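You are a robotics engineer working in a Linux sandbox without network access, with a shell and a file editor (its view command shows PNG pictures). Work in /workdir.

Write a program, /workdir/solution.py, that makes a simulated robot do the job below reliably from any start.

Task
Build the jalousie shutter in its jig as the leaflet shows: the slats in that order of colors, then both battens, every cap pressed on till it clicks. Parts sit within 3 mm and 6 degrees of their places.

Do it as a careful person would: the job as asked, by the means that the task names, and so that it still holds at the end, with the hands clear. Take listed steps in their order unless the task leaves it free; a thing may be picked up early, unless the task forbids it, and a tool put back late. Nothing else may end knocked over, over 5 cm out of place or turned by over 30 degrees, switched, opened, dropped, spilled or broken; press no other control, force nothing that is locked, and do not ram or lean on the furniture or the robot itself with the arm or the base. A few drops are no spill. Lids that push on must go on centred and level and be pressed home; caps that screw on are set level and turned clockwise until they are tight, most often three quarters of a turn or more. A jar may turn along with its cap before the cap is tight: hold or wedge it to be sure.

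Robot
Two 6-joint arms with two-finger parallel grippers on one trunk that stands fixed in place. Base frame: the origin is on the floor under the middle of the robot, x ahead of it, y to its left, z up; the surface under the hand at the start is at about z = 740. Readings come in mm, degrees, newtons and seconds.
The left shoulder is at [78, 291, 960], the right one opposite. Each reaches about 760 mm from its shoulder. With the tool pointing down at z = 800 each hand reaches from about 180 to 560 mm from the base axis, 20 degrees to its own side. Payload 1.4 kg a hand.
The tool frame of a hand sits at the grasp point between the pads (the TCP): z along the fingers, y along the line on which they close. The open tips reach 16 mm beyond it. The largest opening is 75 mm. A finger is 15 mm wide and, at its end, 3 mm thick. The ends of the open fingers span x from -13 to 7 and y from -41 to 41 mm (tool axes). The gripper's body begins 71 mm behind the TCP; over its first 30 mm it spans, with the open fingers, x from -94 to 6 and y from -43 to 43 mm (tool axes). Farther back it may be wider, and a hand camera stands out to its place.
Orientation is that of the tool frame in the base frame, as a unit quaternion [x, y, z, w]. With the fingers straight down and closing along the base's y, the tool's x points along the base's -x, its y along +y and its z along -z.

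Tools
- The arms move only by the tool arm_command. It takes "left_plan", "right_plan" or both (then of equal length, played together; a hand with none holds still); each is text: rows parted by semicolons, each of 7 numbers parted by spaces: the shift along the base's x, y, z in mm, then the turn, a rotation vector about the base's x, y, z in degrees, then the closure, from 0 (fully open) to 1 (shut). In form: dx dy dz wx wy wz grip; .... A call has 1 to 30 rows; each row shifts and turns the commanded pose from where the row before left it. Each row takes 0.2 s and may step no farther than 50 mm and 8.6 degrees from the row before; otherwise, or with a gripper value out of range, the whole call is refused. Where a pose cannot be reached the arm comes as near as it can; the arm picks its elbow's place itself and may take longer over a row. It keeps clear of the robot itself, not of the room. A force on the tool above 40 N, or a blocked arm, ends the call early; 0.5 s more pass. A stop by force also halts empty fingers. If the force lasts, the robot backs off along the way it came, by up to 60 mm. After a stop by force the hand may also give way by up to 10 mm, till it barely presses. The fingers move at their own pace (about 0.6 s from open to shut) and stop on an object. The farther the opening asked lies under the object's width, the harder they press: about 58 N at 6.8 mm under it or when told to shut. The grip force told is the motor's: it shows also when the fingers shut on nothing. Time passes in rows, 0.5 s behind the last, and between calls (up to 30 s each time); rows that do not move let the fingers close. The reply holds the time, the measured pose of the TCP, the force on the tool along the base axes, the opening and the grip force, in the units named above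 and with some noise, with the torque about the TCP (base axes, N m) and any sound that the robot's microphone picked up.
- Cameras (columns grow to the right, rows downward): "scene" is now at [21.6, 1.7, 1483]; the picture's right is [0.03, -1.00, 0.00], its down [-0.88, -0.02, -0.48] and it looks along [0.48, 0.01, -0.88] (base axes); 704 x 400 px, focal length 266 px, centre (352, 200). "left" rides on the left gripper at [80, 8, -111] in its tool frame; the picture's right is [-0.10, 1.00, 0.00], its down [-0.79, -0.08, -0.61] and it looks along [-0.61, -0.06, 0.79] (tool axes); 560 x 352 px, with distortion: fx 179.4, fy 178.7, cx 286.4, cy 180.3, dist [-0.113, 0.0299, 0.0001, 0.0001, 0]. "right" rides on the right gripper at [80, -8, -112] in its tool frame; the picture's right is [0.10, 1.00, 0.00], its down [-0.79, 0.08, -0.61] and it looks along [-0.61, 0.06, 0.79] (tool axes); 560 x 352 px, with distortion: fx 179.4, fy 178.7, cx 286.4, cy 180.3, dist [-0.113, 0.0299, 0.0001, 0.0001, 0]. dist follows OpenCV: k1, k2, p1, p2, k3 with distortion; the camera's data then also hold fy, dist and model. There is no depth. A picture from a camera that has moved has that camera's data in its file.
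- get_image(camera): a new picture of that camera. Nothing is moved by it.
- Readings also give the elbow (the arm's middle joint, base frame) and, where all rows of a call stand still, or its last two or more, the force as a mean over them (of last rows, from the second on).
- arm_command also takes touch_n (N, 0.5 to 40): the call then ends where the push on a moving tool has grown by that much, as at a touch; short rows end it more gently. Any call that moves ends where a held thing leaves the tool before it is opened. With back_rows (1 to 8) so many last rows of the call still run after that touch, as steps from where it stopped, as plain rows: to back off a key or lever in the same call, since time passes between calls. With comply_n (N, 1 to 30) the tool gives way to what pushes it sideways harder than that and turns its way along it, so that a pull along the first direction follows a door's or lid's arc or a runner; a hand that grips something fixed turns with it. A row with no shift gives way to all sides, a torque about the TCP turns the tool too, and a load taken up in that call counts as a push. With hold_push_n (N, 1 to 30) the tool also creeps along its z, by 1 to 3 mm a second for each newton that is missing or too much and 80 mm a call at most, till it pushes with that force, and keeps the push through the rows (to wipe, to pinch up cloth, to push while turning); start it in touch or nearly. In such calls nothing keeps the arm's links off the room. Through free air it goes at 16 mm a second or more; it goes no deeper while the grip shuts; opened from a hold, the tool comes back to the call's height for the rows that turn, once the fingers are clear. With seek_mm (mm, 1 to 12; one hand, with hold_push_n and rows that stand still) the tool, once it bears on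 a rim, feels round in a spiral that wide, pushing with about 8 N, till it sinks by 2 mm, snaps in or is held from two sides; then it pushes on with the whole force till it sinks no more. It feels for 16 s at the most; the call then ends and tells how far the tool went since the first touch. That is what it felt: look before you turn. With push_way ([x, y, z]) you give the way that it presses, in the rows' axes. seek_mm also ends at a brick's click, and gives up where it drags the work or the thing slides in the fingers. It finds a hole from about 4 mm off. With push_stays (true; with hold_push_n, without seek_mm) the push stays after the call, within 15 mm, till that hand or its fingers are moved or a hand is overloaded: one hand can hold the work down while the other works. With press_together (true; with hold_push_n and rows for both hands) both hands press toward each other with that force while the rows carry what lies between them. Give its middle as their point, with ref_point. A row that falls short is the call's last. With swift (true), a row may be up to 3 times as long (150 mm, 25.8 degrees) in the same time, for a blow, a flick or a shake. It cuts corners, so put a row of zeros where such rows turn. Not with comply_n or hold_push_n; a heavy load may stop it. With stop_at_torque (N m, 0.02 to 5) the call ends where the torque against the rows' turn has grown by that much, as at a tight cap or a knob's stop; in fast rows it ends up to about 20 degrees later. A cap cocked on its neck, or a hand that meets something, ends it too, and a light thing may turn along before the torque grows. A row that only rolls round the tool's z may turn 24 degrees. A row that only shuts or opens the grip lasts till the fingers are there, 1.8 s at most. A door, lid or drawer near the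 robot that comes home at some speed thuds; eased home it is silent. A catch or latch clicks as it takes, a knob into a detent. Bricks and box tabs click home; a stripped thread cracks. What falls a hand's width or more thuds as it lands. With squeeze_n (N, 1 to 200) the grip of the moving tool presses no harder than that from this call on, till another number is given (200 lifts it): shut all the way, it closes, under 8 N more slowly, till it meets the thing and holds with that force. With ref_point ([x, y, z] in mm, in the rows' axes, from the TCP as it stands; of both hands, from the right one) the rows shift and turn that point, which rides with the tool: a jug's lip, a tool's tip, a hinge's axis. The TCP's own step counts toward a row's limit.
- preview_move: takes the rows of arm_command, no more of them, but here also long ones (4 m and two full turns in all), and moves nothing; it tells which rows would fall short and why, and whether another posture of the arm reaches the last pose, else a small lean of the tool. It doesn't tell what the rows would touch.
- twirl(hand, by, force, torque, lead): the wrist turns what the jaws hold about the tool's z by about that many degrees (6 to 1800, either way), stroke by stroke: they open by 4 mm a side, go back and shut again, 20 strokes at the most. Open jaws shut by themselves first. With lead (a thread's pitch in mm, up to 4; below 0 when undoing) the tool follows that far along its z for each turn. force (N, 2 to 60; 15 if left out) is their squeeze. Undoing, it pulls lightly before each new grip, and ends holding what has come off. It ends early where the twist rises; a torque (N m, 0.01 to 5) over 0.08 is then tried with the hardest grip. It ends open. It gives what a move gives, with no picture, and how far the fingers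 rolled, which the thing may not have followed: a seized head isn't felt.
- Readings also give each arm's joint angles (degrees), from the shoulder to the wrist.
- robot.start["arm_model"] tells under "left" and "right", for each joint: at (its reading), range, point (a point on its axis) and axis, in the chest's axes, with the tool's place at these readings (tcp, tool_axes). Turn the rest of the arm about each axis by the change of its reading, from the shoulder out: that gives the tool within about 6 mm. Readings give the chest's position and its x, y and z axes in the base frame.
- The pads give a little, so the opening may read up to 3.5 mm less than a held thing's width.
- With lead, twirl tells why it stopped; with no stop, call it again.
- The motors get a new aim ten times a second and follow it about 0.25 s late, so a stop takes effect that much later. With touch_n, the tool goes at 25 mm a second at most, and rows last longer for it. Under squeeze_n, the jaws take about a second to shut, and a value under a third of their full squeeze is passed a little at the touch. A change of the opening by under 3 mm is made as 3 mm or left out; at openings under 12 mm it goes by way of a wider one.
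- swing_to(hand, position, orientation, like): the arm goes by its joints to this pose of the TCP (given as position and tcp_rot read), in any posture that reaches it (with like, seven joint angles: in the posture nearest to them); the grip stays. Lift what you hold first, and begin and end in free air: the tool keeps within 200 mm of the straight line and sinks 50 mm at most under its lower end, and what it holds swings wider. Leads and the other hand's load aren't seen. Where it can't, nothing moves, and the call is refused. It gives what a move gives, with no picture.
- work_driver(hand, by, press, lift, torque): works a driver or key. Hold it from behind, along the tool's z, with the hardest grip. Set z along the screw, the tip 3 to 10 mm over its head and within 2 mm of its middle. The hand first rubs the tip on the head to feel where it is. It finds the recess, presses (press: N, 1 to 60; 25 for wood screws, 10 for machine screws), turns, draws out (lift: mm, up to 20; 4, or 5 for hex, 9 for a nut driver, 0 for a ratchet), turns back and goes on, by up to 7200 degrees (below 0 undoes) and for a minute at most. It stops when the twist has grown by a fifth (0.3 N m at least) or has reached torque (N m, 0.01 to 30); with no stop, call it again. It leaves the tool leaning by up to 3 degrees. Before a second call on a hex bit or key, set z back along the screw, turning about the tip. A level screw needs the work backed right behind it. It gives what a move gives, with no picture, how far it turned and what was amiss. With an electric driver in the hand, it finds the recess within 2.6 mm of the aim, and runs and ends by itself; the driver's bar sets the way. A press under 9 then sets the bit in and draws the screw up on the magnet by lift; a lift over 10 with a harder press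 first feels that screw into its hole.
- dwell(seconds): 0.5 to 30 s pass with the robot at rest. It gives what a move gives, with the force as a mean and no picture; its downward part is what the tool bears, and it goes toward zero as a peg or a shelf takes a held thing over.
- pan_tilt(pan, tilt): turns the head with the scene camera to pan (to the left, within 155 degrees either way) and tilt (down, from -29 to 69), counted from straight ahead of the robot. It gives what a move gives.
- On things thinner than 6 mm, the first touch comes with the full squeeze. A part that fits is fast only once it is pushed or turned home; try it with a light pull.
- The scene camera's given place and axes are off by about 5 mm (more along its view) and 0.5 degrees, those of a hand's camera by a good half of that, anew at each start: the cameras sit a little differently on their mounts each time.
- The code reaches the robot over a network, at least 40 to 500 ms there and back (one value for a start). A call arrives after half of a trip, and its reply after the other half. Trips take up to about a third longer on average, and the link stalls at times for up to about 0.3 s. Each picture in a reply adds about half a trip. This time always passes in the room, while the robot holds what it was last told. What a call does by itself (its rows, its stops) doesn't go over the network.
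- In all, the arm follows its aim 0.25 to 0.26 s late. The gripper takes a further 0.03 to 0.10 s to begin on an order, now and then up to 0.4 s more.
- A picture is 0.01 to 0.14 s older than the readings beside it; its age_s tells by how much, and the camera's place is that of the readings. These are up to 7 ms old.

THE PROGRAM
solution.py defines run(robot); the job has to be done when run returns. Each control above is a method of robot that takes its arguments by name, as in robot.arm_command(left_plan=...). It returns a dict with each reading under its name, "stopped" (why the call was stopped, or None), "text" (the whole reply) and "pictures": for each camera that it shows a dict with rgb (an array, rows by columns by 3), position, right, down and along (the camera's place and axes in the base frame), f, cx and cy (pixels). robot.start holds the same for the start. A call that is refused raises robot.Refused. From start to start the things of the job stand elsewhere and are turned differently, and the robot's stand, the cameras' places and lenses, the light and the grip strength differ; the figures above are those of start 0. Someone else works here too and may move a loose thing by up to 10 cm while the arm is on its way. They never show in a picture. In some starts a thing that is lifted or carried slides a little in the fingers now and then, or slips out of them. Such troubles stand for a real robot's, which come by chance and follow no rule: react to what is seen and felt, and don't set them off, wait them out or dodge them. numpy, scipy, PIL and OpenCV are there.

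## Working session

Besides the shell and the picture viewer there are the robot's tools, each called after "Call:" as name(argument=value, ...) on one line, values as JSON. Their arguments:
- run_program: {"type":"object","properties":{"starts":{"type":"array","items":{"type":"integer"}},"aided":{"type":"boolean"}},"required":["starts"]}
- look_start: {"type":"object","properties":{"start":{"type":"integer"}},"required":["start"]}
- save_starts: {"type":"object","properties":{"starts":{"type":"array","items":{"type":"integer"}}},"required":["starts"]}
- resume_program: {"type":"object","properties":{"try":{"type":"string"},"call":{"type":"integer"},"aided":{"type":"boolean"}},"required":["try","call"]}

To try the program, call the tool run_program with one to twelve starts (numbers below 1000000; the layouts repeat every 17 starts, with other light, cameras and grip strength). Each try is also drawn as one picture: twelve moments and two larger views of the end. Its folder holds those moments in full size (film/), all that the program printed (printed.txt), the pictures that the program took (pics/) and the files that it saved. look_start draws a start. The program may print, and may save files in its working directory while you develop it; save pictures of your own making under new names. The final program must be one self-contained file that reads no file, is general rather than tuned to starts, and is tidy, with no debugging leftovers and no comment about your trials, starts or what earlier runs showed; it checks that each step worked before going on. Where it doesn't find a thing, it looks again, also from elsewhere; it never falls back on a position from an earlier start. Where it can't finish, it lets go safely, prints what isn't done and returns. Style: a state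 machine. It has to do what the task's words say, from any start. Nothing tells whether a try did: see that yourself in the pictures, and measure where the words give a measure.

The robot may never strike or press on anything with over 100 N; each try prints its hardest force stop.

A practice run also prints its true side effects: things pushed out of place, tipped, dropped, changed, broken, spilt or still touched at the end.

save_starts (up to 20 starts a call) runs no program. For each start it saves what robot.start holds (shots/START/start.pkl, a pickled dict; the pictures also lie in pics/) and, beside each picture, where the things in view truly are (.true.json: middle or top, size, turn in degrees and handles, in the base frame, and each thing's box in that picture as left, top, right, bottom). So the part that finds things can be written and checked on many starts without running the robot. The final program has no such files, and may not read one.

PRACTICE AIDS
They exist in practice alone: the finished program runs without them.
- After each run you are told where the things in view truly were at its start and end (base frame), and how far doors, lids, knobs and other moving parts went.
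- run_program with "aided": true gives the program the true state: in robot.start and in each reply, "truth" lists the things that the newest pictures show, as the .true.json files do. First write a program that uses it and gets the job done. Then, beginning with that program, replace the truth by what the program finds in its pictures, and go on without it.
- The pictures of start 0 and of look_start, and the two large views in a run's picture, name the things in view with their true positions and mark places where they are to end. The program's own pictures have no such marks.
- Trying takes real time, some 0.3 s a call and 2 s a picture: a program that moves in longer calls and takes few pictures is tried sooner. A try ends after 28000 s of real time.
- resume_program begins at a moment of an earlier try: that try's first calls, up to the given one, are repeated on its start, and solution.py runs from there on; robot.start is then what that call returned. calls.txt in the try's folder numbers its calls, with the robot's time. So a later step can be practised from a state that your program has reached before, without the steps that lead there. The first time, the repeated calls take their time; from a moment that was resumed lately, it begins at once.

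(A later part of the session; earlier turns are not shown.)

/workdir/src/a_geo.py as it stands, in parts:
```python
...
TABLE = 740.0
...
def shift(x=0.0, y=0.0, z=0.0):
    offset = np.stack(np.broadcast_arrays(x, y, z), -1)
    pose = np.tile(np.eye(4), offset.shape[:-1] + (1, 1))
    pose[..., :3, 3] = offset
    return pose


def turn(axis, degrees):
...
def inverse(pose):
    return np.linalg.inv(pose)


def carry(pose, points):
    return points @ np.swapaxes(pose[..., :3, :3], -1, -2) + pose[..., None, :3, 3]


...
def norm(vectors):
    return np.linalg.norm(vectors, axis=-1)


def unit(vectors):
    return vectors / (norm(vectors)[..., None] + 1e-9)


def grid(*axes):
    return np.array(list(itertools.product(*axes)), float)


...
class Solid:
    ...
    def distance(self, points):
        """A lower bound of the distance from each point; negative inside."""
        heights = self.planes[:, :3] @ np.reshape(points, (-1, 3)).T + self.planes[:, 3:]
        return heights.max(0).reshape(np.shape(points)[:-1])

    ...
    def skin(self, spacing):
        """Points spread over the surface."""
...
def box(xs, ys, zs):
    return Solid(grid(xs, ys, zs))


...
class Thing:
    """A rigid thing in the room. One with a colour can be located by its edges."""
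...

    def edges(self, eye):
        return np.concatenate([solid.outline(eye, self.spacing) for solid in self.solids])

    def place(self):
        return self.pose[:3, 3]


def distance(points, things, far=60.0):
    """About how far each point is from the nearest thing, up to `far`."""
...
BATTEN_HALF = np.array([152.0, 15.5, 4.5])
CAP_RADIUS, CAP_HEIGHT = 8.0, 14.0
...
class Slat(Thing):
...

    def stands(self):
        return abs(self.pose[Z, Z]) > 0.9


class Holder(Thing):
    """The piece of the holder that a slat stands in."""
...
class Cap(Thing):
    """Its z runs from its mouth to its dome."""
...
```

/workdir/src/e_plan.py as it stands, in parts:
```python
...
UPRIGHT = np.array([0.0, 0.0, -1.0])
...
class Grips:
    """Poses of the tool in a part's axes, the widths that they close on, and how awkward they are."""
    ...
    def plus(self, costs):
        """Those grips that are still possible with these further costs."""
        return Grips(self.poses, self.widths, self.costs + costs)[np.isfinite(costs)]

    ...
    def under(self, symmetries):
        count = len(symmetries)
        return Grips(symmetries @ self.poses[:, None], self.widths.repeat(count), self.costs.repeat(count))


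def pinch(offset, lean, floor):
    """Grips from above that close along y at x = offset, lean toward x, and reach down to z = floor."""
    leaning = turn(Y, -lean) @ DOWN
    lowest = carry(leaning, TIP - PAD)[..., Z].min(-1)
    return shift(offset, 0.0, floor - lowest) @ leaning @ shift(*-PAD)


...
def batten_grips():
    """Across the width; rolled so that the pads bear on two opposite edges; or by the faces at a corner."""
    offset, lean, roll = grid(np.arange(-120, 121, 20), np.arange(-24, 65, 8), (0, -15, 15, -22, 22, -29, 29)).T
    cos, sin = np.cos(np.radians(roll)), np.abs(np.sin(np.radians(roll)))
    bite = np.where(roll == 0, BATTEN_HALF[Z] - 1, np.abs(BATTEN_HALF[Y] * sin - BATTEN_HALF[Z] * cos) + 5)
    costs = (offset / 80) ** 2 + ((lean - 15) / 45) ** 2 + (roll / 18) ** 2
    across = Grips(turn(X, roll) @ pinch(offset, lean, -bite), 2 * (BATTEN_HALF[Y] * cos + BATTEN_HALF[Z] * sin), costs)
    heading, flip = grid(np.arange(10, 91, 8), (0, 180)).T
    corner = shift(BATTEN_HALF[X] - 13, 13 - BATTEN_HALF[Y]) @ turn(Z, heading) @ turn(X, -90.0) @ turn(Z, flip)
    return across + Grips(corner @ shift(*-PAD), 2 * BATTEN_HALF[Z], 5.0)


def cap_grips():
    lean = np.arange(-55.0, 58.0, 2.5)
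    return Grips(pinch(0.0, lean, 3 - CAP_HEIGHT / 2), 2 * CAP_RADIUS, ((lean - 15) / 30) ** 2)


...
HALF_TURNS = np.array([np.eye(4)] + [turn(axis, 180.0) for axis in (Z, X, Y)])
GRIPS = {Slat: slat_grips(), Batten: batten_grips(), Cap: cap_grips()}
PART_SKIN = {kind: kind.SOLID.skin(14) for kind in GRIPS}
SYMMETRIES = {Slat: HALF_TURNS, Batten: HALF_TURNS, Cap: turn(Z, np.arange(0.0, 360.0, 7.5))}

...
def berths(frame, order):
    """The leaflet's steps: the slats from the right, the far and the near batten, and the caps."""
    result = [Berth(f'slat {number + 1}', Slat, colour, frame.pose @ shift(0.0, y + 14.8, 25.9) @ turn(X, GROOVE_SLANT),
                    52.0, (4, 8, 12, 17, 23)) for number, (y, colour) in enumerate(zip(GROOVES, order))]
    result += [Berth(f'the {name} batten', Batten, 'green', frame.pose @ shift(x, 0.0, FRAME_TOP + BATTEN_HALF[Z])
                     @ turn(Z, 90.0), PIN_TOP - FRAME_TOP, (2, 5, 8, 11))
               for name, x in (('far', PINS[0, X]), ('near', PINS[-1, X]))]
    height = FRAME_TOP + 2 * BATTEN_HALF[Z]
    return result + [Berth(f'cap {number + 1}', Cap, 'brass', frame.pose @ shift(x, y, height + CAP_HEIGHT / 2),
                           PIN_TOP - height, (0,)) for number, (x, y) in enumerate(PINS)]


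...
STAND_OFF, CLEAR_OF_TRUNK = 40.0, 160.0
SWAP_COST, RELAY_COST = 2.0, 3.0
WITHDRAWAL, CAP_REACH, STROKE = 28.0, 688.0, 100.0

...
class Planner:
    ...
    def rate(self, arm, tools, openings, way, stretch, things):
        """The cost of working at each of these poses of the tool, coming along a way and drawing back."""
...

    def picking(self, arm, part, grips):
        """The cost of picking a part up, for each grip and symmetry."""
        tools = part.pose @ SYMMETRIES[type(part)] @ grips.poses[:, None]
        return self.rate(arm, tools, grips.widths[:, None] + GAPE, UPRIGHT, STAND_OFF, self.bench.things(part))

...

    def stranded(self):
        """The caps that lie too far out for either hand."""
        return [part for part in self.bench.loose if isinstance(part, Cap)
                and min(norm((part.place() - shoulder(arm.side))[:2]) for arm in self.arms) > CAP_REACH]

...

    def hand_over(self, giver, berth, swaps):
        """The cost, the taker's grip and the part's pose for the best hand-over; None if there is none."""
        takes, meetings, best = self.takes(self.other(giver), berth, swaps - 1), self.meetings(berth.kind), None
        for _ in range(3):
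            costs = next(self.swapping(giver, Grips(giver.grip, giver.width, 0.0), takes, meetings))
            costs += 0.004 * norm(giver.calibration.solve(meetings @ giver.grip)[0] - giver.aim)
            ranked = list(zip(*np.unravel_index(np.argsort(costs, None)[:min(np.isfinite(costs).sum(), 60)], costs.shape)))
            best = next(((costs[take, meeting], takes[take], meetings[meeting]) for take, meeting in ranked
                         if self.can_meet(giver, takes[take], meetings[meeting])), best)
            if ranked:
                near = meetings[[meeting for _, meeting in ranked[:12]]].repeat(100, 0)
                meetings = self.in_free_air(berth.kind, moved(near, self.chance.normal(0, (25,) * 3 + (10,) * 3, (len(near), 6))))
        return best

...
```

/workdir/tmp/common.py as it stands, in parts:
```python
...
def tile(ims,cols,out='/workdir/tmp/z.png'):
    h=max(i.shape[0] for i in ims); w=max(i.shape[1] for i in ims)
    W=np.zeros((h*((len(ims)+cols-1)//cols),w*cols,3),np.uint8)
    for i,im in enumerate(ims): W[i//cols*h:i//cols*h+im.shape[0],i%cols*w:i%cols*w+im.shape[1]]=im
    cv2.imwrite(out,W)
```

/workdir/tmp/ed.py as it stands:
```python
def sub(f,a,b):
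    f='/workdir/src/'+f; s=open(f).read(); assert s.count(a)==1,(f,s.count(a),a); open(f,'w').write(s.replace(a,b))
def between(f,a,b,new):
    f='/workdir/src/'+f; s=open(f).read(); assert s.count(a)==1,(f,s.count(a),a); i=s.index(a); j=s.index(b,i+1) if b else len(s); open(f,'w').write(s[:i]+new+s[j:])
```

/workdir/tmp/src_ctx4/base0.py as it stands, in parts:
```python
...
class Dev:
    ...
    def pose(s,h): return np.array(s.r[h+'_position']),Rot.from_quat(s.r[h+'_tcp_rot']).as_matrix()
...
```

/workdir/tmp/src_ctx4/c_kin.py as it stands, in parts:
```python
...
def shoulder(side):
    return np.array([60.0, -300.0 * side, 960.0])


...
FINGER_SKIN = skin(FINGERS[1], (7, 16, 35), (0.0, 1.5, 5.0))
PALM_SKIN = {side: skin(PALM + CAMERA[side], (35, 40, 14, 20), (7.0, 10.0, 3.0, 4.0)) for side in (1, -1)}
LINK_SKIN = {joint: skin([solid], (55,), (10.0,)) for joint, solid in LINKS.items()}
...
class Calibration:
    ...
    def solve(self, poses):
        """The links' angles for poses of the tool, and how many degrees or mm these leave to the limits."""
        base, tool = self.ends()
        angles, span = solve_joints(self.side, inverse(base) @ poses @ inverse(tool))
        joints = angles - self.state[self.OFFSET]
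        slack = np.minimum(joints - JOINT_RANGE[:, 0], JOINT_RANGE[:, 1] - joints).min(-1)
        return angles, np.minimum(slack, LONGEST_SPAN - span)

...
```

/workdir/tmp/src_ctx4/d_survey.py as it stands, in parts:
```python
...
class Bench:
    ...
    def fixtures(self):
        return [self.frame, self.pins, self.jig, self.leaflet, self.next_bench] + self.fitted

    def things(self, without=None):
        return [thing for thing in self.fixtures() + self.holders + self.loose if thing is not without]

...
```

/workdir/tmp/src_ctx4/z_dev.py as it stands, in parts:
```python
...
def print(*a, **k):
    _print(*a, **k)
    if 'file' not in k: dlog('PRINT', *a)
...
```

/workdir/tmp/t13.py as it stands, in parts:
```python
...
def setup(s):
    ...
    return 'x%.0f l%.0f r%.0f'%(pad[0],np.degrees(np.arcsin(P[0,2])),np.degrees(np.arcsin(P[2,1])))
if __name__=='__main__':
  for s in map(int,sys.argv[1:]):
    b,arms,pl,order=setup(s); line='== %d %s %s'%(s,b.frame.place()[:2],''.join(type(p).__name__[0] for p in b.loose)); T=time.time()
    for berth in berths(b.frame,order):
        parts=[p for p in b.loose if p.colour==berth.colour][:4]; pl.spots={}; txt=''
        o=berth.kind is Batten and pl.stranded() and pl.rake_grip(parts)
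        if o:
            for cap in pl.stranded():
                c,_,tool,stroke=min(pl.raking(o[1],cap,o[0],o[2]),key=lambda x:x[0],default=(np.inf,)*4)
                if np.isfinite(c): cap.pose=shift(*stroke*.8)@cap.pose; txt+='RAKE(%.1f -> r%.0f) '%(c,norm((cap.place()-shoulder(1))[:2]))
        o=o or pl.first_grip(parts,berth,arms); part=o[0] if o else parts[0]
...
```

```bash
cd /workdir/tmp; export OMP_NUM_THREADS=1; cat > t23.py <<'E'
exec(open('t13.py').read().split("if __name__")[0])
def draw(b,extra=()):
    im=np.full((330,560,3),200,np.uint8); P=lambda p:np.c_[(560-p[:,1])*.5,(900-p[:,0])*.46].round().astype(np.int32)
    col=dict(red=(0,0,220),yellow=(0,200,230),blue=(200,80,0),green=(0,140,0),brass=(0,90,150),white=(255,255,255))
    for t in b.holders+b.fixtures()+b.loose+list(extra):
        for s in t.solids: cv2.fillConvexPoly(im,cv2.convexHull(P(carry(t.pose,s.corners))),col.get(t.colour,(120,120,120)))
    for sd in (1,-1):
        a=np.radians(np.arange(-80,80,2)); cv2.polylines(im,[P(shoulder(sd)[:2]+688*np.c_[np.cos(a),np.sin(a)])],False,(0,0,0))
    return im
if __name__=='__main__':
  ims=[]
  for s in (3,4,6,7,9,14):
    b,arms,pl,order=setup(s); im=draw(b); cv2.putText(im,str(s),(5,20),0,.7,(0,0,0),2); ims.append(im)
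    print(s,[(p.colour[0],*p.place()[:2].round().astype(int).tolist()) for p in b.loose if s==4 or not isinstance(p,Slat)])
  tile(ims,2)
E
python3 t23.py
```

```text
3 [('g', 628, -75), ('g', 535, -160), ('b', 774, -265), ('b', 548, -258), ('b', 768, -176), ('b', 330, -127)]
4 [('y', 399, 395), ('y', 523, 552), ('b', 498, 520), ('r', 473, 489), ('r', 448, 458), ('b', 424, 426), ('y', 545, 584), ('g', 429, -131), ('g', 383, -310), ('b', 751, -139), ('b', 373, -9), ('b', 572, -199), ('b', 630, -335)]
6 [('g', 606, -254), ('g', 535, -314), ('b', 719, -121), ('b', 520, -387), ('b', 416, -388), ('b', 400, -101)]
7 [('g', 588, -317), ('g', 442, -449), ('b', 561, -251), ('b', 675, -413), ('b', 464, -565), ('b', 796, -322)]
9 [('g', 695, -294), ('g', 455, -52), ('b', 625, -209), ('b', 571, -476), ('b', 490, -269), ('b', 755, -379)]
14 [('g', 582, -145), ('g', 482, -230), ('b', 590, -103), ('b', 531, -313), ('b', 394, -283), ('b', 503, -102)]
```

View /workdir/tmp/z.png

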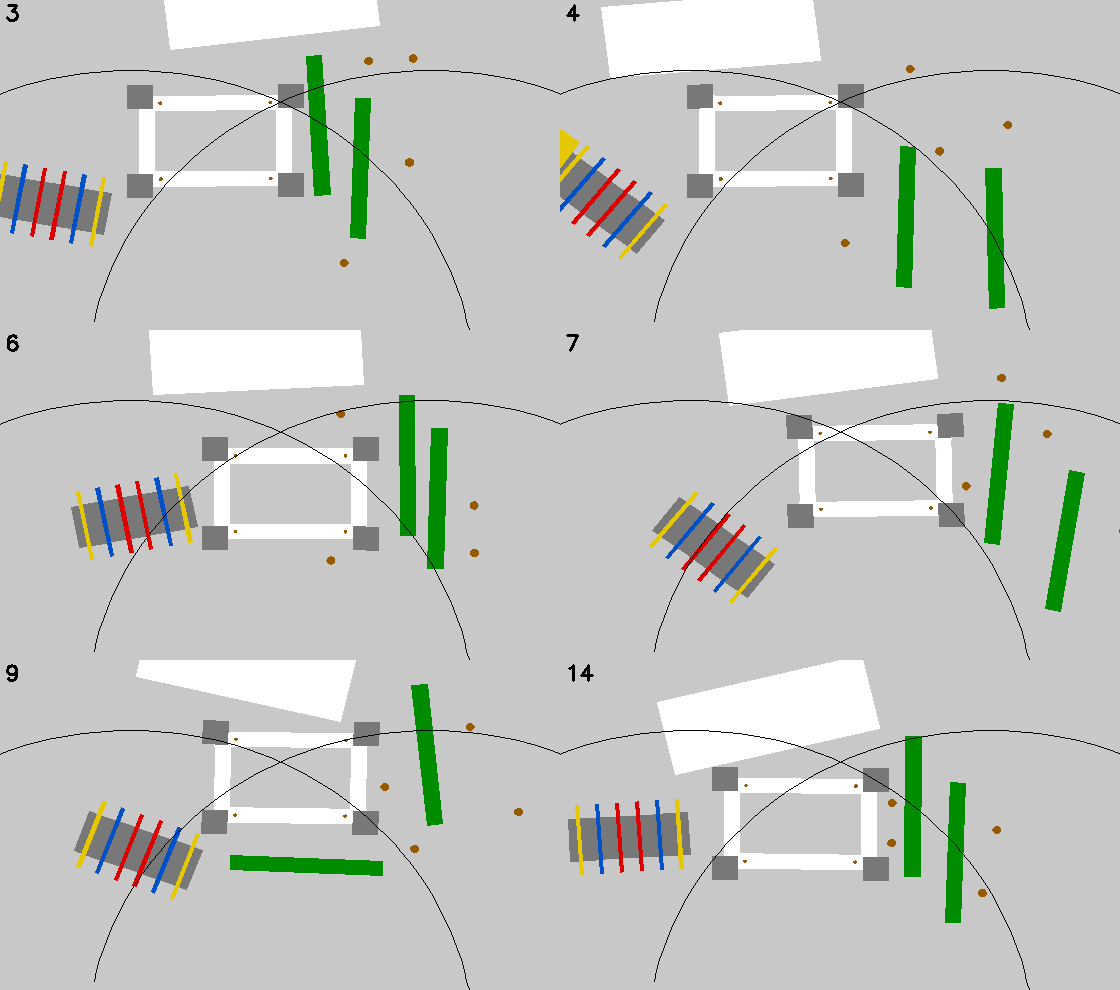

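```bash
cd /workdir/tmp; export OMP_NUM_THREADS=1; cat > t24.py <<'E'
exec(open('t13.py').read().split("if __name__")[0])
def why(pl,arm,tools,opening,way,stretch,things,n=4):
    st=shift(*np.outer(-way,(0,.4*stretch,stretch)))[:,None]@tools; st=np.concatenate([st,st[:1]@shift(z=-WITHDRAWAL)])
    slack=arm.calibration.solve(st)[1].min(0); ok=np.flatnonzero(slack>-8)
    if not len(ok): print('   best slack',slack.max()); return
    room=pl.room(arm,st[:,ok],np.full(len(ok),opening),things).min(0); score=np.minimum(slack[ok]-2.5,room)
    for i in np.argsort(-score)[:n]:
        T=tools[ok[i]]; pts,m=arm.skin(T[None],opening); d=np.minimum(distance(pts[0],things),pts[0][:,2]-TABLE+100*(m==0))-m; k=d.argmin()
        print('   ',arm.name,'slack %.1f room %.1f'%(slack[ok[i]],room[i]),'z',T[:3,2],'worst tool pt',carry(inverse(T),pts[0][k:k+1])[0].round(),'at',pts[0][k].round(),'%.1f'%d[k])
def fit_upto(b,order,n):
    for berth in berths(b.frame,order)[:n]:
        p=[p for p in b.loose if p.colour==berth.colour]; p=min(p,key=lambda p:p.place()[0]); b.loose.remove(p); p.pose=berth.home; b.fitted.append(p)
if __name__=='__main__':
  for n in (0,8,11):
    b,arms,pl,order=setup(6); fit_upto(b,order,n); cap=max((p for p in b.loose if isinstance(p,Cap)),key=lambda p:p.place()[0]); print('layout 6 after',n)
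    why(pl,arms[1],(cap.pose@SYMMETRIES[Cap]@GRIPS[Cap].poses[:,None]).reshape(-1,4,4),30,UPRIGHT,40,b.things(cap),2)
  b,arms,pl,order=setup(9); fit_upto(b,order,9); be=berths(b.frame,order)[9]; print('layout 9 cap 2',be.home[:3,3])
  why(pl,arms[0],(be.home@SYMMETRIES[Cap]@GRIPS[Cap].poses[:,None]).reshape(-1,4,4),23,UPRIGHT,33,b.things(),3)
  for s in (9,5,7):
    b,arms,pl,order=setup(s); fit_upto(b,order,6); be=berths(b.frame,order)[6]; print('layout',s,'face'); G=GRIPS[Batten]; G=G[G.widths==9]
    for arm in arms: why(pl,arm,(shift(z=11.)@be.home@HALF_TURNS@G.poses[:,None]).reshape(-1,4,4),16,UPRIGHT,31,b.things(),2)
E
python3 t24.py | sed 's/  */ /g; s/\[ /[/g'
```

```text
layout 6 after 0
 right slack 10.6 room 1.9 z [0.79 -0.1 -0.61] worst tool pt [6. -45. -63.] at [652. -157. 791.] 1.9
 right slack 2.4 room 3.8 z [0.76 -0.1 -0.64] worst tool pt [6. -45. -63.] at [654. -158. 794.] 3.8
layout 6 after 8
 right slack 4.7 room -3.0 z [0.68 0.28 -0.68] worst tool pt [72. 4. -118.] at [585. -172. 785.] -3.0
 right slack 13.8 room -3.6 z [0.71 0.29 -0.64] worst tool pt [6. 45. -63.] at [646. -102. 794.] -3.6
layout 6 after 11
 right slack 4.7 room -3.0 z [0.68 0.28 -0.68] worst tool pt [72. 4. -118.] at [585. -172. 785.] -3.0
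 right slack 13.8 room -3.6 z [0.71 0.29 -0.64] worst tool pt [6. 45. -63.] at [646. -102. 794.] -3.6
layout 9 cap 2 [728.61 89.16 803. ]
 left slack 9.8 room 3.0 z [0.75 -0.32 -0.57] worst tool pt [6. 11. 16.] at [734. 99. 799.] 3.0
 left slack 6.0 room 3.0 z [0.71 -0.42 -0.57] worst tool pt [6. 12. 16.] at [735. 99. 799.] 3.0
 left slack 14.5 room 3.0 z [0.73 -0.43 -0.54] worst tool pt [6. 12. 16.] at [736. 98. 799.] 3.0
layout 9 face
 left slack 4.9 room -0.5 z [0.27 -0.96 -0. ] worst tool pt [-20. -15. -6.] at [700. 130. 788.] -0.5
 left slack 16.6 room -1.5 z [0.74 -0.68 -0. ] worst tool pt [88. 20. -105.] at [583. 134. 783.] -1.5
 right slack 2.1 room -0.5 z [0.29 0.96 0. ] worst tool pt [-20. 14. -6.] at [697. -171. 788.] -0.5
 right slack 1.2 room -0.5 z [0.65 0.76 0. ] worst tool pt [6. -14. -6.] at [709. -171. 788.] -0.5
layout 5 face
 left slack 14.5 room -0.5 z [0.52 -0.85 0. ] worst tool pt [6. 14. -6.] at [663. 182. 788.] -0.5
 left slack 23.4 room -0.5 z [0.64 -0.77 0. ] worst tool pt [6. 14. -6.] at [661. 180. 788.] -0.5
 right slack 21.5 room -0.5 z [0.54 0.84 -0. ] worst tool pt [6. -14. -6.] at [661. -123. 788.] -0.5
 right slack 23.6 room -0.5 z [0.65 0.76 -0. ] worst tool pt [6. -14. -6.] at [659. -121. 788.] -0.5
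layout 7 face
 left slack 2.2 room 0.3 z [0.15 -0.99 0. ] worst tool pt [-20. -14. -6.] at [649. 84. 788.] 0.3
 left slack 11.7 room -0.5 z [0.29 -0.96 0. ] worst tool pt [-20. -14. -6.] at [647. 81. 788.] -0.5
 right slack 18.8 room -0.5 z [0.63 0.77 0. ] worst tool pt [6. -14. -6.] at [662. -219. 788.] -0.5
 right slack 10.2 room -0.5 z [0.52 0.85 0. ] worst tool pt [6. -14. -6.] at [664. -221. 788.] -0.5
```

```bash
cd /workdir; python3 - <<'E'
exec(open('tmp/ed.py').read())
f='e_plan.py'
sub(f,"(2, 5, 8, 11))","(2, 5, 8, 10, 12))")
sub(f,"    lean = np.arange(-55.0, 58.0, 2.5)\n    return Grips(pinch(0.0, lean, 3 - CAP_HEIGHT / 2)","    lean = np.r_[-50:45:5, 45:58:1.25]\n    return Grips(pinch(0.0, lean, 3.5 - CAP_HEIGHT / 2)")
sub(f,"WITHDRAWAL, CAP_REACH, STROKE = 28.0, 688.0, 100.0","WITHDRAWAL, EASY_REACH = 28.0, 665.0")
sub(f,"Cap: turn(Z, np.arange(0.0, 360.0, 7.5))","Cap: turn(Z, np.arange(0.0, 360.0, 5.0))")
between(f,"    def stranded(self):","    def hand_over(self, giver",'''    def awkward_caps(self, todo):
        """The caps that no hand could pick up with ease once these berths are filled."""
        things = self.bench.fixtures() + [Thing([berth.kind.SOLID], berth.home) for berth in todo]
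        return [cap for cap in self.bench.loose if isinstance(cap, Cap) and cap.stands()
                and all(self.picking(arm, cap, self.grips(arm, Cap)[::-2], things).min() > 3.5 for arm in self.arms)]

    def raking(self, arm, cap, batten, grips):
        """Ways to draw a cap nearer with a batten's side: the cost, the grip, the tool's last pose and the stroke."""
        toward, things = cap.place() - shoulder(arm.side), self.bench.things(batten, cap)
        turned = grips.under(HALF_TURNS)
        for side, angle, dip in grid((1, -1), np.arange(24, 65, 8), (3, 7, 11)):
            touching = (shift(*cap.place()) @ turn(Z, side * angle + np.degrees(np.arctan2(toward[Y], toward[X])))
                        @ shift(24.0, -side * (BATTEN_HALF[Y] + CAP_RADIUS), BATTEN_HALF[Z] - CAP_HEIGHT / 2)
                        @ turn(Y, dip) @ shift(-BATTEN_HALF[X]))
            way, length = side * touching[:3, Y], max(norm(toward[:2]) - EASY_REACH, 25) / np.sin(np.radians(angle))
            poses = shift(*np.outer(way, np.linspace(-RUN_UP, length, 8))) @ touching
            room = min(distance(carry(poses, PART_SKIN[Batten]), things).min(),
                       distance(cap.place() + np.outer(np.linspace(0, length, 5), way), things).min() - 20)
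            if room > 5:
                costs = self.rate(arm, poses[-1] @ turned.poses, turned.widths, way, RUN_UP + length, things)
                costs += turned.costs + 20 / room + dip / 5 + length / 50
                best = costs.argmin()
                if np.isfinite(costs[best]):
                    yield (costs[best], grips[best // len(HALF_TURNS)], poses[-1] @ turned.poses[best],
                           (RUN_UP + length) * way)

    def rake_grip(self, battens, caps):
        """The batten, the arm and the grip with which these caps are best drawn nearer; None if none will do."""
        options = []
        for batten, arm in itertools.product(battens, self.arms):
            grips = self.grips(arm, Batten)
            grips = grips.plus(self.picking(arm, batten, grips).min(1))
            options += [(cost, batten, arm, grip) for cap in caps if len(grips)
                        for cost, grip, _, _ in self.raking(arm, cap, batten, grips)]
        return min(options, key=lambda option: option[0])[1:] if options else None

''')
sub(f,"WITHDRAWAL, EASY_REACH = 28.0, 665.0","WITHDRAWAL, RUN_UP, EASY_REACH = 28.0, 16.0, 665.0")
sub(f,'''    def picking(self, arm, part, grips):''','''    def picking(self, arm, part, grips, things=None):''')
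sub(f,"UPRIGHT, STAND_OFF, self.bench.things(part))","UPRIGHT, STAND_OFF, things or self.bench.things(part))")
sub('d_survey.py','''    def things(self, without=None):
        return [thing for thing in self.fixtures() + self.holders + self.loose if thing is not without]''','''    def things(self, *without):
        return [thing for thing in self.fixtures() + self.holders + self.loose if thing not in without]''')
sub('a_geo.py','''    def edges(self, eye):
        """From nearby''','''    def stands(self):
        return self.pose[Z, Z] > 0.9

    def edges(self, eye):
        """From nearby''')
sub('c_kin.py',"(7.0, 10.0, 3.0, 4.0))","(6.0, 10.0, 1.5, 3.0))")
s=open('tmp/t13.py').read()
s=s.replace('''        o=berth.kind is Batten and pl.stranded() and pl.rake_grip(parts)
        if o:
            for cap in pl.stranded():
''','''        aw=pl.awkward_caps(todo[todo.index(berth):]) if berth.kind is Batten else []
        for cap in aw[:]:
            c=min(pl.picking(a,cap,pl.grips(a,Cap)).min() for a in arms)
            if c<4.5: txt+='FETCH(%.1f %s) '%(c,cap.place()[:2].round()); cap.pose=b.frame.pose@shift(-200,-90,7); aw.remove(cap)
        o=aw and pl.rake_grip(parts,aw)
        if aw: txt+='aw%s '%[c.place()[:2].round().tolist() for c in aw]
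        if o:
            for cap in aw:
''').replace("for berth in berths(b.frame,order):","todo=berths(b.frame,order)\n    for berth in todo:").replace("shift(*stroke*.8)","shift(*stroke-16*unit(stroke))")
open('tmp/t13.py','w').write(s)
E
cd tmp; export OMP_NUM_THREADS=1; (python3 t13.py 9 3 4 5 0 2 8 10 11 > o1.txt 2>&1 &  python3 t13.py 7 6 14 1 15 12 13 16 > o2.txt 2>&1; wait); cat o1.txt o2.txt | awk '/^==/{print;getline; if(/IMP/)print; next}{print}' | sed 's/ r0//g; s/@0//g; s/ x0 / /g'
```

```text
== 9 [645. -20.] SSSSSSBBCCCC
   12 L l24 ->R FACE p3.5@12 | 3 R x-20 l48 p1.6@5
   4 R l53 p1.8 | 9 R l15 pinf | 2 R l25 p1.1 | 5 R l54 p1.0 8s
== 3 [595. 130.] SSSSSSBBCCCC
   2 aw[[774.0, -265.0], [768.0, -176.0]] RAKE(6.1 -> r670) R x-40 l48 ->L x80 l-32 r22 p5.6@12 | 3 aw[[768.0, -176.0]] R x-40 l48 p1.5@5
   4 L l51 p1.6 | 7 R l20 pinf | 3 R l49 p1.0
   cap 4 IMPOSSIBLE [array([ 768., -176.,  747.])] 2s
== 4 [595. 130.] SSSSSSSBBCCCC
   12 FETCH(3.8 [ 751. -139.]) R l16 ->L FACE p3.6@12 | 7 R x20 l-8 ->L x-40 l-32 p1.3@5
   4 L l51 p1.6 | 3 L l40 p1.3 | 2 R l30 p1.1 | 6 R l55 p2.6 4s
== 5 [595.  30.] SSSSSSBBCCCC
   12 R l24 ->L FACE p3.1@12 | 2 R x-20 l40 p1.3@5
   3 R l48 p1.3 | 7 R l20 pinf | 2 R l25 p1.1 | 3 R l45 p1.2 5s
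== 0 [545.  80.] SSSSSSBBCCCC
   8 R x-40 l16 ->L x60 l-56 r15 p1.9@2 | 2 R x-20 l32 p1.3@5
   3 R l40 p1.5 | 2 L l35 p1.1 | 2 R l20 p1.1 | 3 R l45 p1.2 4s
== 2 [545.  80.] SSSSSSBBCCCC
   8 R x40 l16 ->L x-20 l48 r-15 p2.0@2 | 2 R x-20 l40 p1.2@5
   3 R l40 p1.4 | 2 L l35 p1.1 | 2 R l20 p1.1 | 2 L l35 p1.1 4s
== 8 [545.  80.] SSSSSSBBCCCC
   8 R x-40 l40 ->L x60 l-40 r15 p2.0@2 | 2 R x-20 l40 p1.2@5
   3 R l40 p1.5 | 2 L l35 p1.1 | 2 L l20 p1.2 | 3 L l48 p1.2 4s
== 10 [545.  80.] SSSSSSSBBCCCC
   8 R x-40 l16 ->L x20 l-48 r-15 p2.0@2 | 2 R l40 p1.2@5
   3 R l40 p1.4 | 3 L l48 p1.0 | 2 R l25 p1.0 | 3 R l45 p1.2 4s
== 11 [545. 180.] SSSSSSBBCCCC
   7 R x40 l16 ->L x-20 l32 r-15 p2.0@2 | 4 R x-100 l40 p1.3@5
   2 L l40 p1.2 | 2 L l40 p1.0 | 2 R l30 p1.0 | 3 L l45 p1.2 3s
== 7 [595. -70.] SSSSSSBBCCCC
   12 aw[[796.0, -322.0]] R l24 ->L FACE p3.1@12 | 2 aw[[796.0, -322.0]] R l24 p1.4@5
   3 R l45 p1.1 | 6 R l55 p2.9 | 2 R l25 p1.0
   cap 4 IMPOSSIBLE [array([ 796., -322.,  747.])] 9s
== 6 [545. -20.] SSSSSSBBCCCC
   8 FETCH(2.4 [ 719. -121.]) R x-40 l32 ->L x20 l-64 r15 p2.0@2 | 2 R l24 p1.3@5
   2 R l35 p1.2 | 2 L l40 p1.1 | 2 R l20 p1.1 | 2 L l25 p1.0 6s
== 14 [545.  80.] SSSSSSBBCCCC
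   8 R x40 l16 ->L x-20 l48 r-15 p2.0@2 | 2 R x-20 l32 p1.3@5
   3 R l40 p1.4 | 3 L l50 p1.0 | 2 R l25 p1.0 | 3 R l45 p1.2 5s
== 1 [545. 180.] SSSSSSBBCCCC
   8 R x-40 l40 ->L x20 l32 r-15 p2.1@2 | 3 R x-20 l48 p1.4@5
   3 L l46 p1.0 | 4 L l54 p1.0 | 2 R l25 p1.2 | 6 R l25 pinf 4s
== 15 [595.  30.] SSSSSSBBCCCC
   12 R l24 ->L FACE p3.5@12 | 2 R x-20 l40 p1.3@5
   3 R l48 p1.3 | 3 L l46 p1.2 | 2 R l20 p1.1 | 3 R l45 p1.2 5s
== 12 [545.  30.] SSSSSSBBCCCCC
   8 aw[[479.0, 191.0]] R x-40 l24 ->L x60 l-56 r15 p1.8@2 | 2 aw[[479.0, 191.0]] R l24 p1.4@5
   2 R l40 p1.1 | 2 L l35 p1.2 | 2 R l20 p1.1 | 3 R l35 p1.2 8s
== 13 [545.  80.] SSSSSSSBBCCCC
   8 R x40 l24 ->L x-20 l48 r-15 p1.9@2 | 2 R x-20 l32 p1.3@5
   3 R l40 p1.5 | 2 L l35 p1.1 | 2 R l20 p1.1 | 2 L l20 p1.0 5s
== 16 [595.  30.] SSSSSSBBCCCC
   12 R l16 ->L FACE p3.1@12 | 3 R x-40 l48 p1.3@5
   3 R l48 p1.3 | 3 L l45 p1.2 | 2 R l20 p1.1 | 3 R l45 p1.1 4s
```

```bash
cd /workdir/tmp; export OMP_NUM_THREADS=1; cat > t25.py <<'E'
exec(open('t24.py').read().split("if __name__")[0].replace("exec(open('t13.py').read().split(\"","exec(open('t13.py').read().split(\"if __name__\")[0])#") if 0 else open('t13.py').read().split("if __name__")[0])
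src=open('t24.py').read(); exec(src[src.index('def why'):src.rindex('if __name__')])
for s in (7,3):
  b,arms,pl,order=setup(s); fit_upto(b,order,6 if s==7 else 7); arm=arms[1]
  cap=max((p for p in b.loose if isinstance(p,Cap)),key=lambda p:norm((p.place()-shoulder(1))[:2])); batten=[p for p in b.loose if isinstance(p,Batten)][0]; print(s,cap.place(),batten.place())
  grips=pl.grips(arm,Batten); grips=grips.plus(pl.picking(arm,batten,grips).min(1)); turned=grips.under(HALF_TURNS); print(len(grips))
  toward, things = cap.place() - shoulder(arm.side), b.things(batten, cap)
  for side, angle, dip in grid((1, -1), (24,32,40), (3,7)):
    touching = (shift(*cap.place()) @ turn(Z, side * angle + np.degrees(np.arctan2(toward[Y], toward[X])))
                @ shift(24.0, -side * (BATTEN_HALF[Y] + CAP_RADIUS), BATTEN_HALF[Z] - CAP_HEIGHT / 2) @ turn(Y, dip) @ shift(-BATTEN_HALF[X]))
    way, length = side * touching[:3, Y], max(norm(toward[:2]) - EASY_REACH, 25) / np.sin(np.radians(angle))
    poses = shift(*np.outer(way, np.linspace(-RUN_UP, length, 8))) @ touching
    print(side,angle,dip,'len %.0f room %.0f %.0f'%(length,distance(carry(poses, PART_SKIN[Batten]), things).min(), distance(cap.place() + np.outer(np.linspace(0, length, 5), way), things).min() - 20),end='')
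    why(pl,arm,poses[-1]@turned.poses,31,way,length+RUN_UP,things,1)
E
python3 t25.py | sed 's/  */ /g; s/\[ /[/g' | cut -c1-150
```

```text
7 [796.12 -322.32 747. ] [588.32 -317.25 744.5 ]
66
1.0 24.0 3.0 len 176 room -7 8 right slack 23.2 room 9.5 z [0.45 0.18 -0.87] worst tool pt [6. 19. 7.] at [533. -245. 761.] 9.5
1.0 24.0 7.0 len 176 room -14 8 right slack 35.1 room 22.3 z [0.39 0.16 -0.91] worst tool pt [6. 16. 16.] at [503. -261. 774.] 22.3
1.0 32.0 3.0 len 135 room -4 -10 right slack 23.7 room 23.0 z [0.61 0.36 -0.71] worst tool pt [6. 16. -6.] at [557. -315. 768.] 26.1
1.0 32.0 7.0 len 135 room -5 -10 right slack 42.8 room 25.1 z [0.57 0.33 -0.75] worst tool pt [6. 16. -6.] at [507. -344. 791.] 49.2
1.0 40.0 3.0 len 111 room -4 -12 right slack 2.3 room 6.2 z [0.56 0.44 -0.71] worst tool pt [6. -20. -3.] at [549. -431. 769.] 20.1
1.0 40.0 7.0 len 111 room 7 -12 right slack -7.2 room 25.1 z [0.52 0.41 -0.75] worst tool pt [6. -19. 13.] at [559. -422. 777.] 29.7
-1.0 24.0 3.0 len 176 room -14 40 right slack 0.8 room -4.9 z [0.64 -0.31 -0.71] worst tool pt [6. 15. -6.] at [626. -392. 763.] 22.0
-1.0 24.0 7.0 len 176 room -14 40 right slack 19.6 room -5.2 z [0.49 -0.24 -0.84] worst tool pt [6. 16. -6.] at [557. -359. 785.] 43.9
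-1.0 32.0 3.0 len 135 room -13 23 right slack 13.4 room -5.9 z [0.5 -0.33 -0.8 ] worst tool pt [6. 41. -58.] at [547. -240. 812.] 20.3
-1.0 32.0 7.0 len 135 room -15 23 right slack 10.9 room -2.4 z [0.45 -0.3 -0.84] worst tool pt [6. 19. 16.] at [556. -273. 772.] 24.8
-1.0 40.0 3.0 len 111 room -14 20 right slack 2.3 room -14.6 z [0.53 -0.47 -0.71] worst tool pt [6. 19. 13.] at [564. -207. 757.] -14.6
-1.0 40.0 7.0 len 111 room -15 20 right slack -7.2 room -12.6 z [0.49 -0.44 -0.75] worst tool pt [6. 19. 16.] at [567. -210. 774.] -12.6
3 [767.99 -176.43 747. ] [628.18 -75.34 744.5 ]
34
1.0 24.0 3.0 len 132 room -0 2 right slack 37.7 room 26.8 z [0.5 0.34 -0.8 ] worst tool pt [6. 16. -6.] at [548. -175. 769.] 27.1
1.0 24.0 7.0 len 132 room 14 2 right slack 52.2 room 30.0 z [0.54 0.37 -0.75] worst tool pt [6. 16. -6.] at [532. -186. 783.] 41.9
1.0 32.0 3.0 len 101 room -1 36 right slack 28.6 room 24.8 z [0.53 0.47 -0.71] worst tool pt [6. 15. -6.] at [569. -229. 767.] 25.1
1.0 32.0 7.0 len 101 room 8 36 right slack 47.0 room 30.0 z [0.49 0.44 -0.75] worst tool pt [6. 15. 16.] at [522. -271. 774.] 31.2
1.0 40.0 3.0 len 84 room 1 40 right slack 17.3 room 29.0 z [0.46 0.54 -0.71] worst tool pt [6. 16. -6.] at [541. -329. 771.] 29.3
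1.0 40.0 7.0 len 84 room 1 40 right slack 8.1 room 30.0 z [0.42 0.5 -0.75] worst tool pt [6. 15. -6.] at [542. -327. 791.] 49.2
-1.0 24.0 3.0 len 132 room -4 3 right slack 33.6 room 21.6 z [0.69 -0.17 -0.71] worst tool pt [6. 16. -6.] at [606. -232. 765.] 23.0
-1.0 24.0 7.0 len 132 room -4 3 right slack 37.7 room 30.0 z [0.41 -0.1 -0.91] worst tool pt [-3. -19. 16.] at [524. -247. 776.] 30.4
-1.0 32.0 3.0 len 101 room -2 11 right slack 18.2 room 9.6 z [0.56 -0.23 -0.8 ] worst tool pt [6. 16. -6.] at [558. -158. 770.] 28.2
-1.0 32.0 7.0 len 101 room -2 11 right slack 27.4 room 14.8 z [0.61 -0.25 -0.75] worst tool pt [6. 16. -6.] at [558. -159. 783.] 41.9
-1.0 40.0 3.0 len 84 room -15 22 right slack -3.1 room -9.0 z [0.61 -0.35 -0.71] worst tool pt [90. 2. -105.] at [452. -60. 778.] 24.8
-1.0 40.0 7.0 len 84 room -12 22 right slack -5.5 room -3.5 z [0.57 -0.33 -0.75] worst tool pt [6. 45. -63.] at [537. -60. 829.] 35.9
```

```bash
cd /workdir; python3 - <<'E'
exec(open('tmp/ed.py').read())
f='e_plan.py'
between(f,"        for side, angle, dip in grid((1, -1)","    def rake_grip",'''        for side, angle, dip, reach in grid((1, -1), np.arange(24, 65, 8), (3, 8, 14, 20), EASY_REACH):
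            touching = (shift(*cap.place()) @ turn(Z, side * angle + np.degrees(np.arctan2(toward[Y], toward[X])))
                        @ shift(26 - 0.7 * dip, -side * (BATTEN_HALF[Y] + CAP_RADIUS), BATTEN_HALF[Z] - CAP_HEIGHT / 2)
                        @ turn(Y, dip) @ shift(-BATTEN_HALF[X]))
            way, length = side * touching[:3, Y], max(norm(toward[:2]) - reach, 20) / np.sin(np.radians(angle))
            poses = shift(*np.outer(way, np.linspace(-RUN_UP, length, 8))) @ touching
            room = min(distance(carry(poses, PART_SKIN[Batten]), things).min(),
                       distance(cap.place() + np.outer(np.linspace(0, length, 5), way), things).min() - 20)
            if room > 5:
                costs = self.rate(arm, poses[-1] @ turned.poses, turned.widths, way, RUN_UP + length, things)
                costs += turned.costs + 20 / room + dip / 8 + length / 60 + (reach - EASY_REACH[0]) / 15
                best = costs.argmin()
                if np.isfinite(costs[best]):
                    yield (costs[best], grips[best // len(HALF_TURNS)], poses[-1] @ turned.poses[best],
                           (RUN_UP + length) * way)

''')
sub(f,"28.0, 16.0, 665.0","28.0, 16.0, (660.0, 680.0, 700.0)")
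s=open('tmp/t13.py').read()
s=s.replace("txt+='RAKE(%.1f -> r%.0f) '%(c,","txt+='RAKE(%.1f %s -> r%.0f) '%(c,stroke[:2].round(),")
open('tmp/t13.py','w').write(s)
E
cd tmp; export OMP_NUM_THREADS=1; (python3 t13.py 3 > o1.txt 2>&1 &  python3 t13.py 7 > o2.txt 2>&1; wait); cat o1.txt o2.txt | awk '/^==/{print;getline; if(/IMP/)print; next}{print}' | sed 's/ r0//g; s/@0//g; s/ x0 / /g'
```

```text
== 3 [595. 130.] SSSSSSBBCCCC
   2 aw[[774.0, -265.0], [768.0, -176.0]] RAKE(5.8 [-68.  98.] -> r666) R x-40 l48 ->L x80 l-32 r22 p5.6@12 | 3 aw[[768.0, -176.0]] RAKE(10.1 [-36.  30.] -> r699) R x-100 l48 p1.4@5
   4 L l51 p1.6 | 7 R l20 pinf | 3 R l49 p1.0 | 7 R l55 p2.5 5s
== 7 [595. -70.] SSSSSSBBCCCC
   2 aw[[796.0, -322.0]] RAKE(9.3 [-40.  98.] -> r705) R x-40 l48 ->L FACE p3.1@12 | 2 aw[[762.0, -239.0]] R l24 p1.4@5
   3 R l45 p1.1 | 6 R l55 p2.9 | 2 R l25 p1.0
   cap 4 IMPOSSIBLE [array([ 762., -239.,  747.])] 9s
```

```bash
cd /workdir; python3 - <<'E'
exec(open('tmp/ed.py').read())
f='e_plan.py'
sub(f,"np.arange(-120, 121, 20)","np.arange(-140, 141, 20)")
between(f,"    def awkward_caps(self, todo):","    def rake_grip",'''    def fetching(self, cap):
        """The cost of picking a cap up when the frame has its battens and caps on."""
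        things = self.bench.fixtures() + [Thing([box((-98, 98), (-152, 152), (0, 56)), box((-91, 91), (-118, 118), (0, 70))],
                                                self.bench.frame.pose)]
        return min(self.picking(arm, cap, self.grips(arm, Cap)[::-2], things).min() for arm in self.arms)

    def raking(self, arm, cap, batten, grips):
        """Ways to draw a cap nearer with a batten's side: the cost, the grip, the tool's last pose and the stroke."""
        toward, things = cap.place() - shoulder(arm.side), self.bench.things(batten, cap)
        turned, afterward = grips.under(HALF_TURNS), {}
        for side, angle, dip, reach in grid((1, -1), np.arange(24, 57, 4), (3, 7, 12, 19), RAKED_TO):
            touching = (shift(*cap.place()) @ turn(Z, side * angle + np.degrees(np.arctan2(toward[Y], toward[X])))
                        @ shift(26 - 0.7 * dip, -side * (BATTEN_HALF[Y] + CAP_RADIUS), BATTEN_HALF[Z] - CAP_HEIGHT / 2)
                        @ turn(Y, dip) @ shift(-BATTEN_HALF[X]))
            way, length = side * touching[:3, Y], max(norm(toward[:2]) - reach, 20) / np.sin(np.radians(angle))
            poses = shift(*np.outer(way, np.linspace(-RUN_UP, length, 8))) @ touching
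            room = min(distance(carry(poses, PART_SKIN[Batten]), things).min(),
                       distance(cap.place() + np.outer(np.linspace(0, length, 5), way), things).min() - 20)
            if room < 4:
                continue
            costs = self.rate(arm, poses[-1] @ turned.poses, turned.widths, way, RUN_UP + length, things) + turned.costs
            best = costs.argmin()
            if np.isfinite(costs[best]):
                if (side, angle, reach) not in afterward:
                    afterward[side, angle, reach] = min(self.fetching(Cap(shift(*length * way) @ cap.pose)), 8)
                yield (costs[best] + 20 / room + dip / 8 + length / 100 + 3 * afterward[side, angle, reach],
                       grips[best // len(HALF_TURNS)], poses[-1] @ turned.poses[best], (RUN_UP + length) * way)

''')
sub(f,"WITHDRAWAL, RUN_UP, EASY_REACH = 28.0, 16.0, (660.0, 680.0, 700.0)","WITHDRAWAL, RUN_UP, RAKED_TO = 28.0, 16.0, (660.0, 675.0, 690.0)")
s=open('tmp/t13.py').read()
s=s.replace("aw=pl.awkward_caps(todo[todo.index(berth):]) if berth.kind is Batten else []","aw=[c for c in b.loose if berth.kind is Batten and isinstance(c,Cap) and pl.fetching(c)>3.5]").replace("txt+='RAKE(%.1f %s -> r%.0f) '%(c,stroke[:2].round(),","txt+='RAKE(%.1f %s f%.1f -> r%.0f) '%(c,stroke[:2].round(),pl.fetching(cap),")
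open('tmp/t13.py','w').write(s)
E
cd tmp; export OMP_NUM_THREADS=1; (python3 t13.py 3 4 14 > o1.txt 2>&1 &  python3 t13.py 7 9 6 > o2.txt 2>&1; wait); cat o1.txt o2.txt | awk '/^==/{print;getline; if(/IMP/)print; next}{print}' | sed 's/ r0//g; s/@0//g; s/ x0 / /g'
```

```text
== 3 [595. 130.] SSSSSSBBCCCC
   2 aw[[774.0, -265.0], [768.0, -176.0]] RAKE(7.4 [-68.  98.] f0.8 -> r666) RAKE(14.6 [ -39. -155.] f0.9 -> r673) R x-40 l48 ->L x80 l-32 r22 p5.6@12 | 3 R x-40 l48 p1.5@5
   4 L l51 p1.6 | 7 R l20 pinf | 3 R l49 p1.0 | 6 R l55 p2.5 7s
== 4 [595. 130.] SSSSSSSBBCCCC
   12 FETCH(3.8 [ 751. -139.]) R l16 ->L FACE p3.6@12 | 7 R x-40 l-8 ->L x40 l-40 p1.4@5
   4 L l51 p1.6 | 3 L l40 p1.3 | 2 R l30 p1.1 | 6 R l55 p2.6 6s
== 14 [545.  80.] SSSSSSBBCCCC
   8 R x-40 l32 ->L x60 l-48 r15 p2.0@2 | 2 R x-20 l32 p1.3@5
   3 R l40 p1.4 | 3 L l50 p1.0 | 2 R l25 p1.0 | 3 R l45 p1.2 6s
== 7 [595. -70.] SSSSSSBBCCCC
   2 aw[[796.0, -322.0]] RAKE(15.3 [ -89. -184.] f1.0 -> r682) R x-80 l48 ->L FACE p3.1@12 | 2 R l24 p1.4@5
   3 R l45 p1.1 | 6 R l55 p2.9 | 2 R l25 p1.0 | 4 R l51 p1.0 9s
== 9 [645. -20.] SSSSSSBBCCCC
   12 R l16 ->L FACE p3.8@12 | 3 R x-20 l48 p1.6@5
   4 R l53 p1.8 | 9 R l20 pinf | 2 R l25 p1.1 | 5 R l54 p1.0 8s
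== 6 [545. -20.] SSSSSSBBCCCC
   8 FETCH(2.4 [ 719. -121.]) R x-20 l40 ->L x60 l-56 r15 p2.0@2 | 2 R l24 p1.3@5
   2 R l35 p1.2 | 2 L l40 p1.1 | 2 R l20 p1.1 | 2 L l25 p1.0 8s
```

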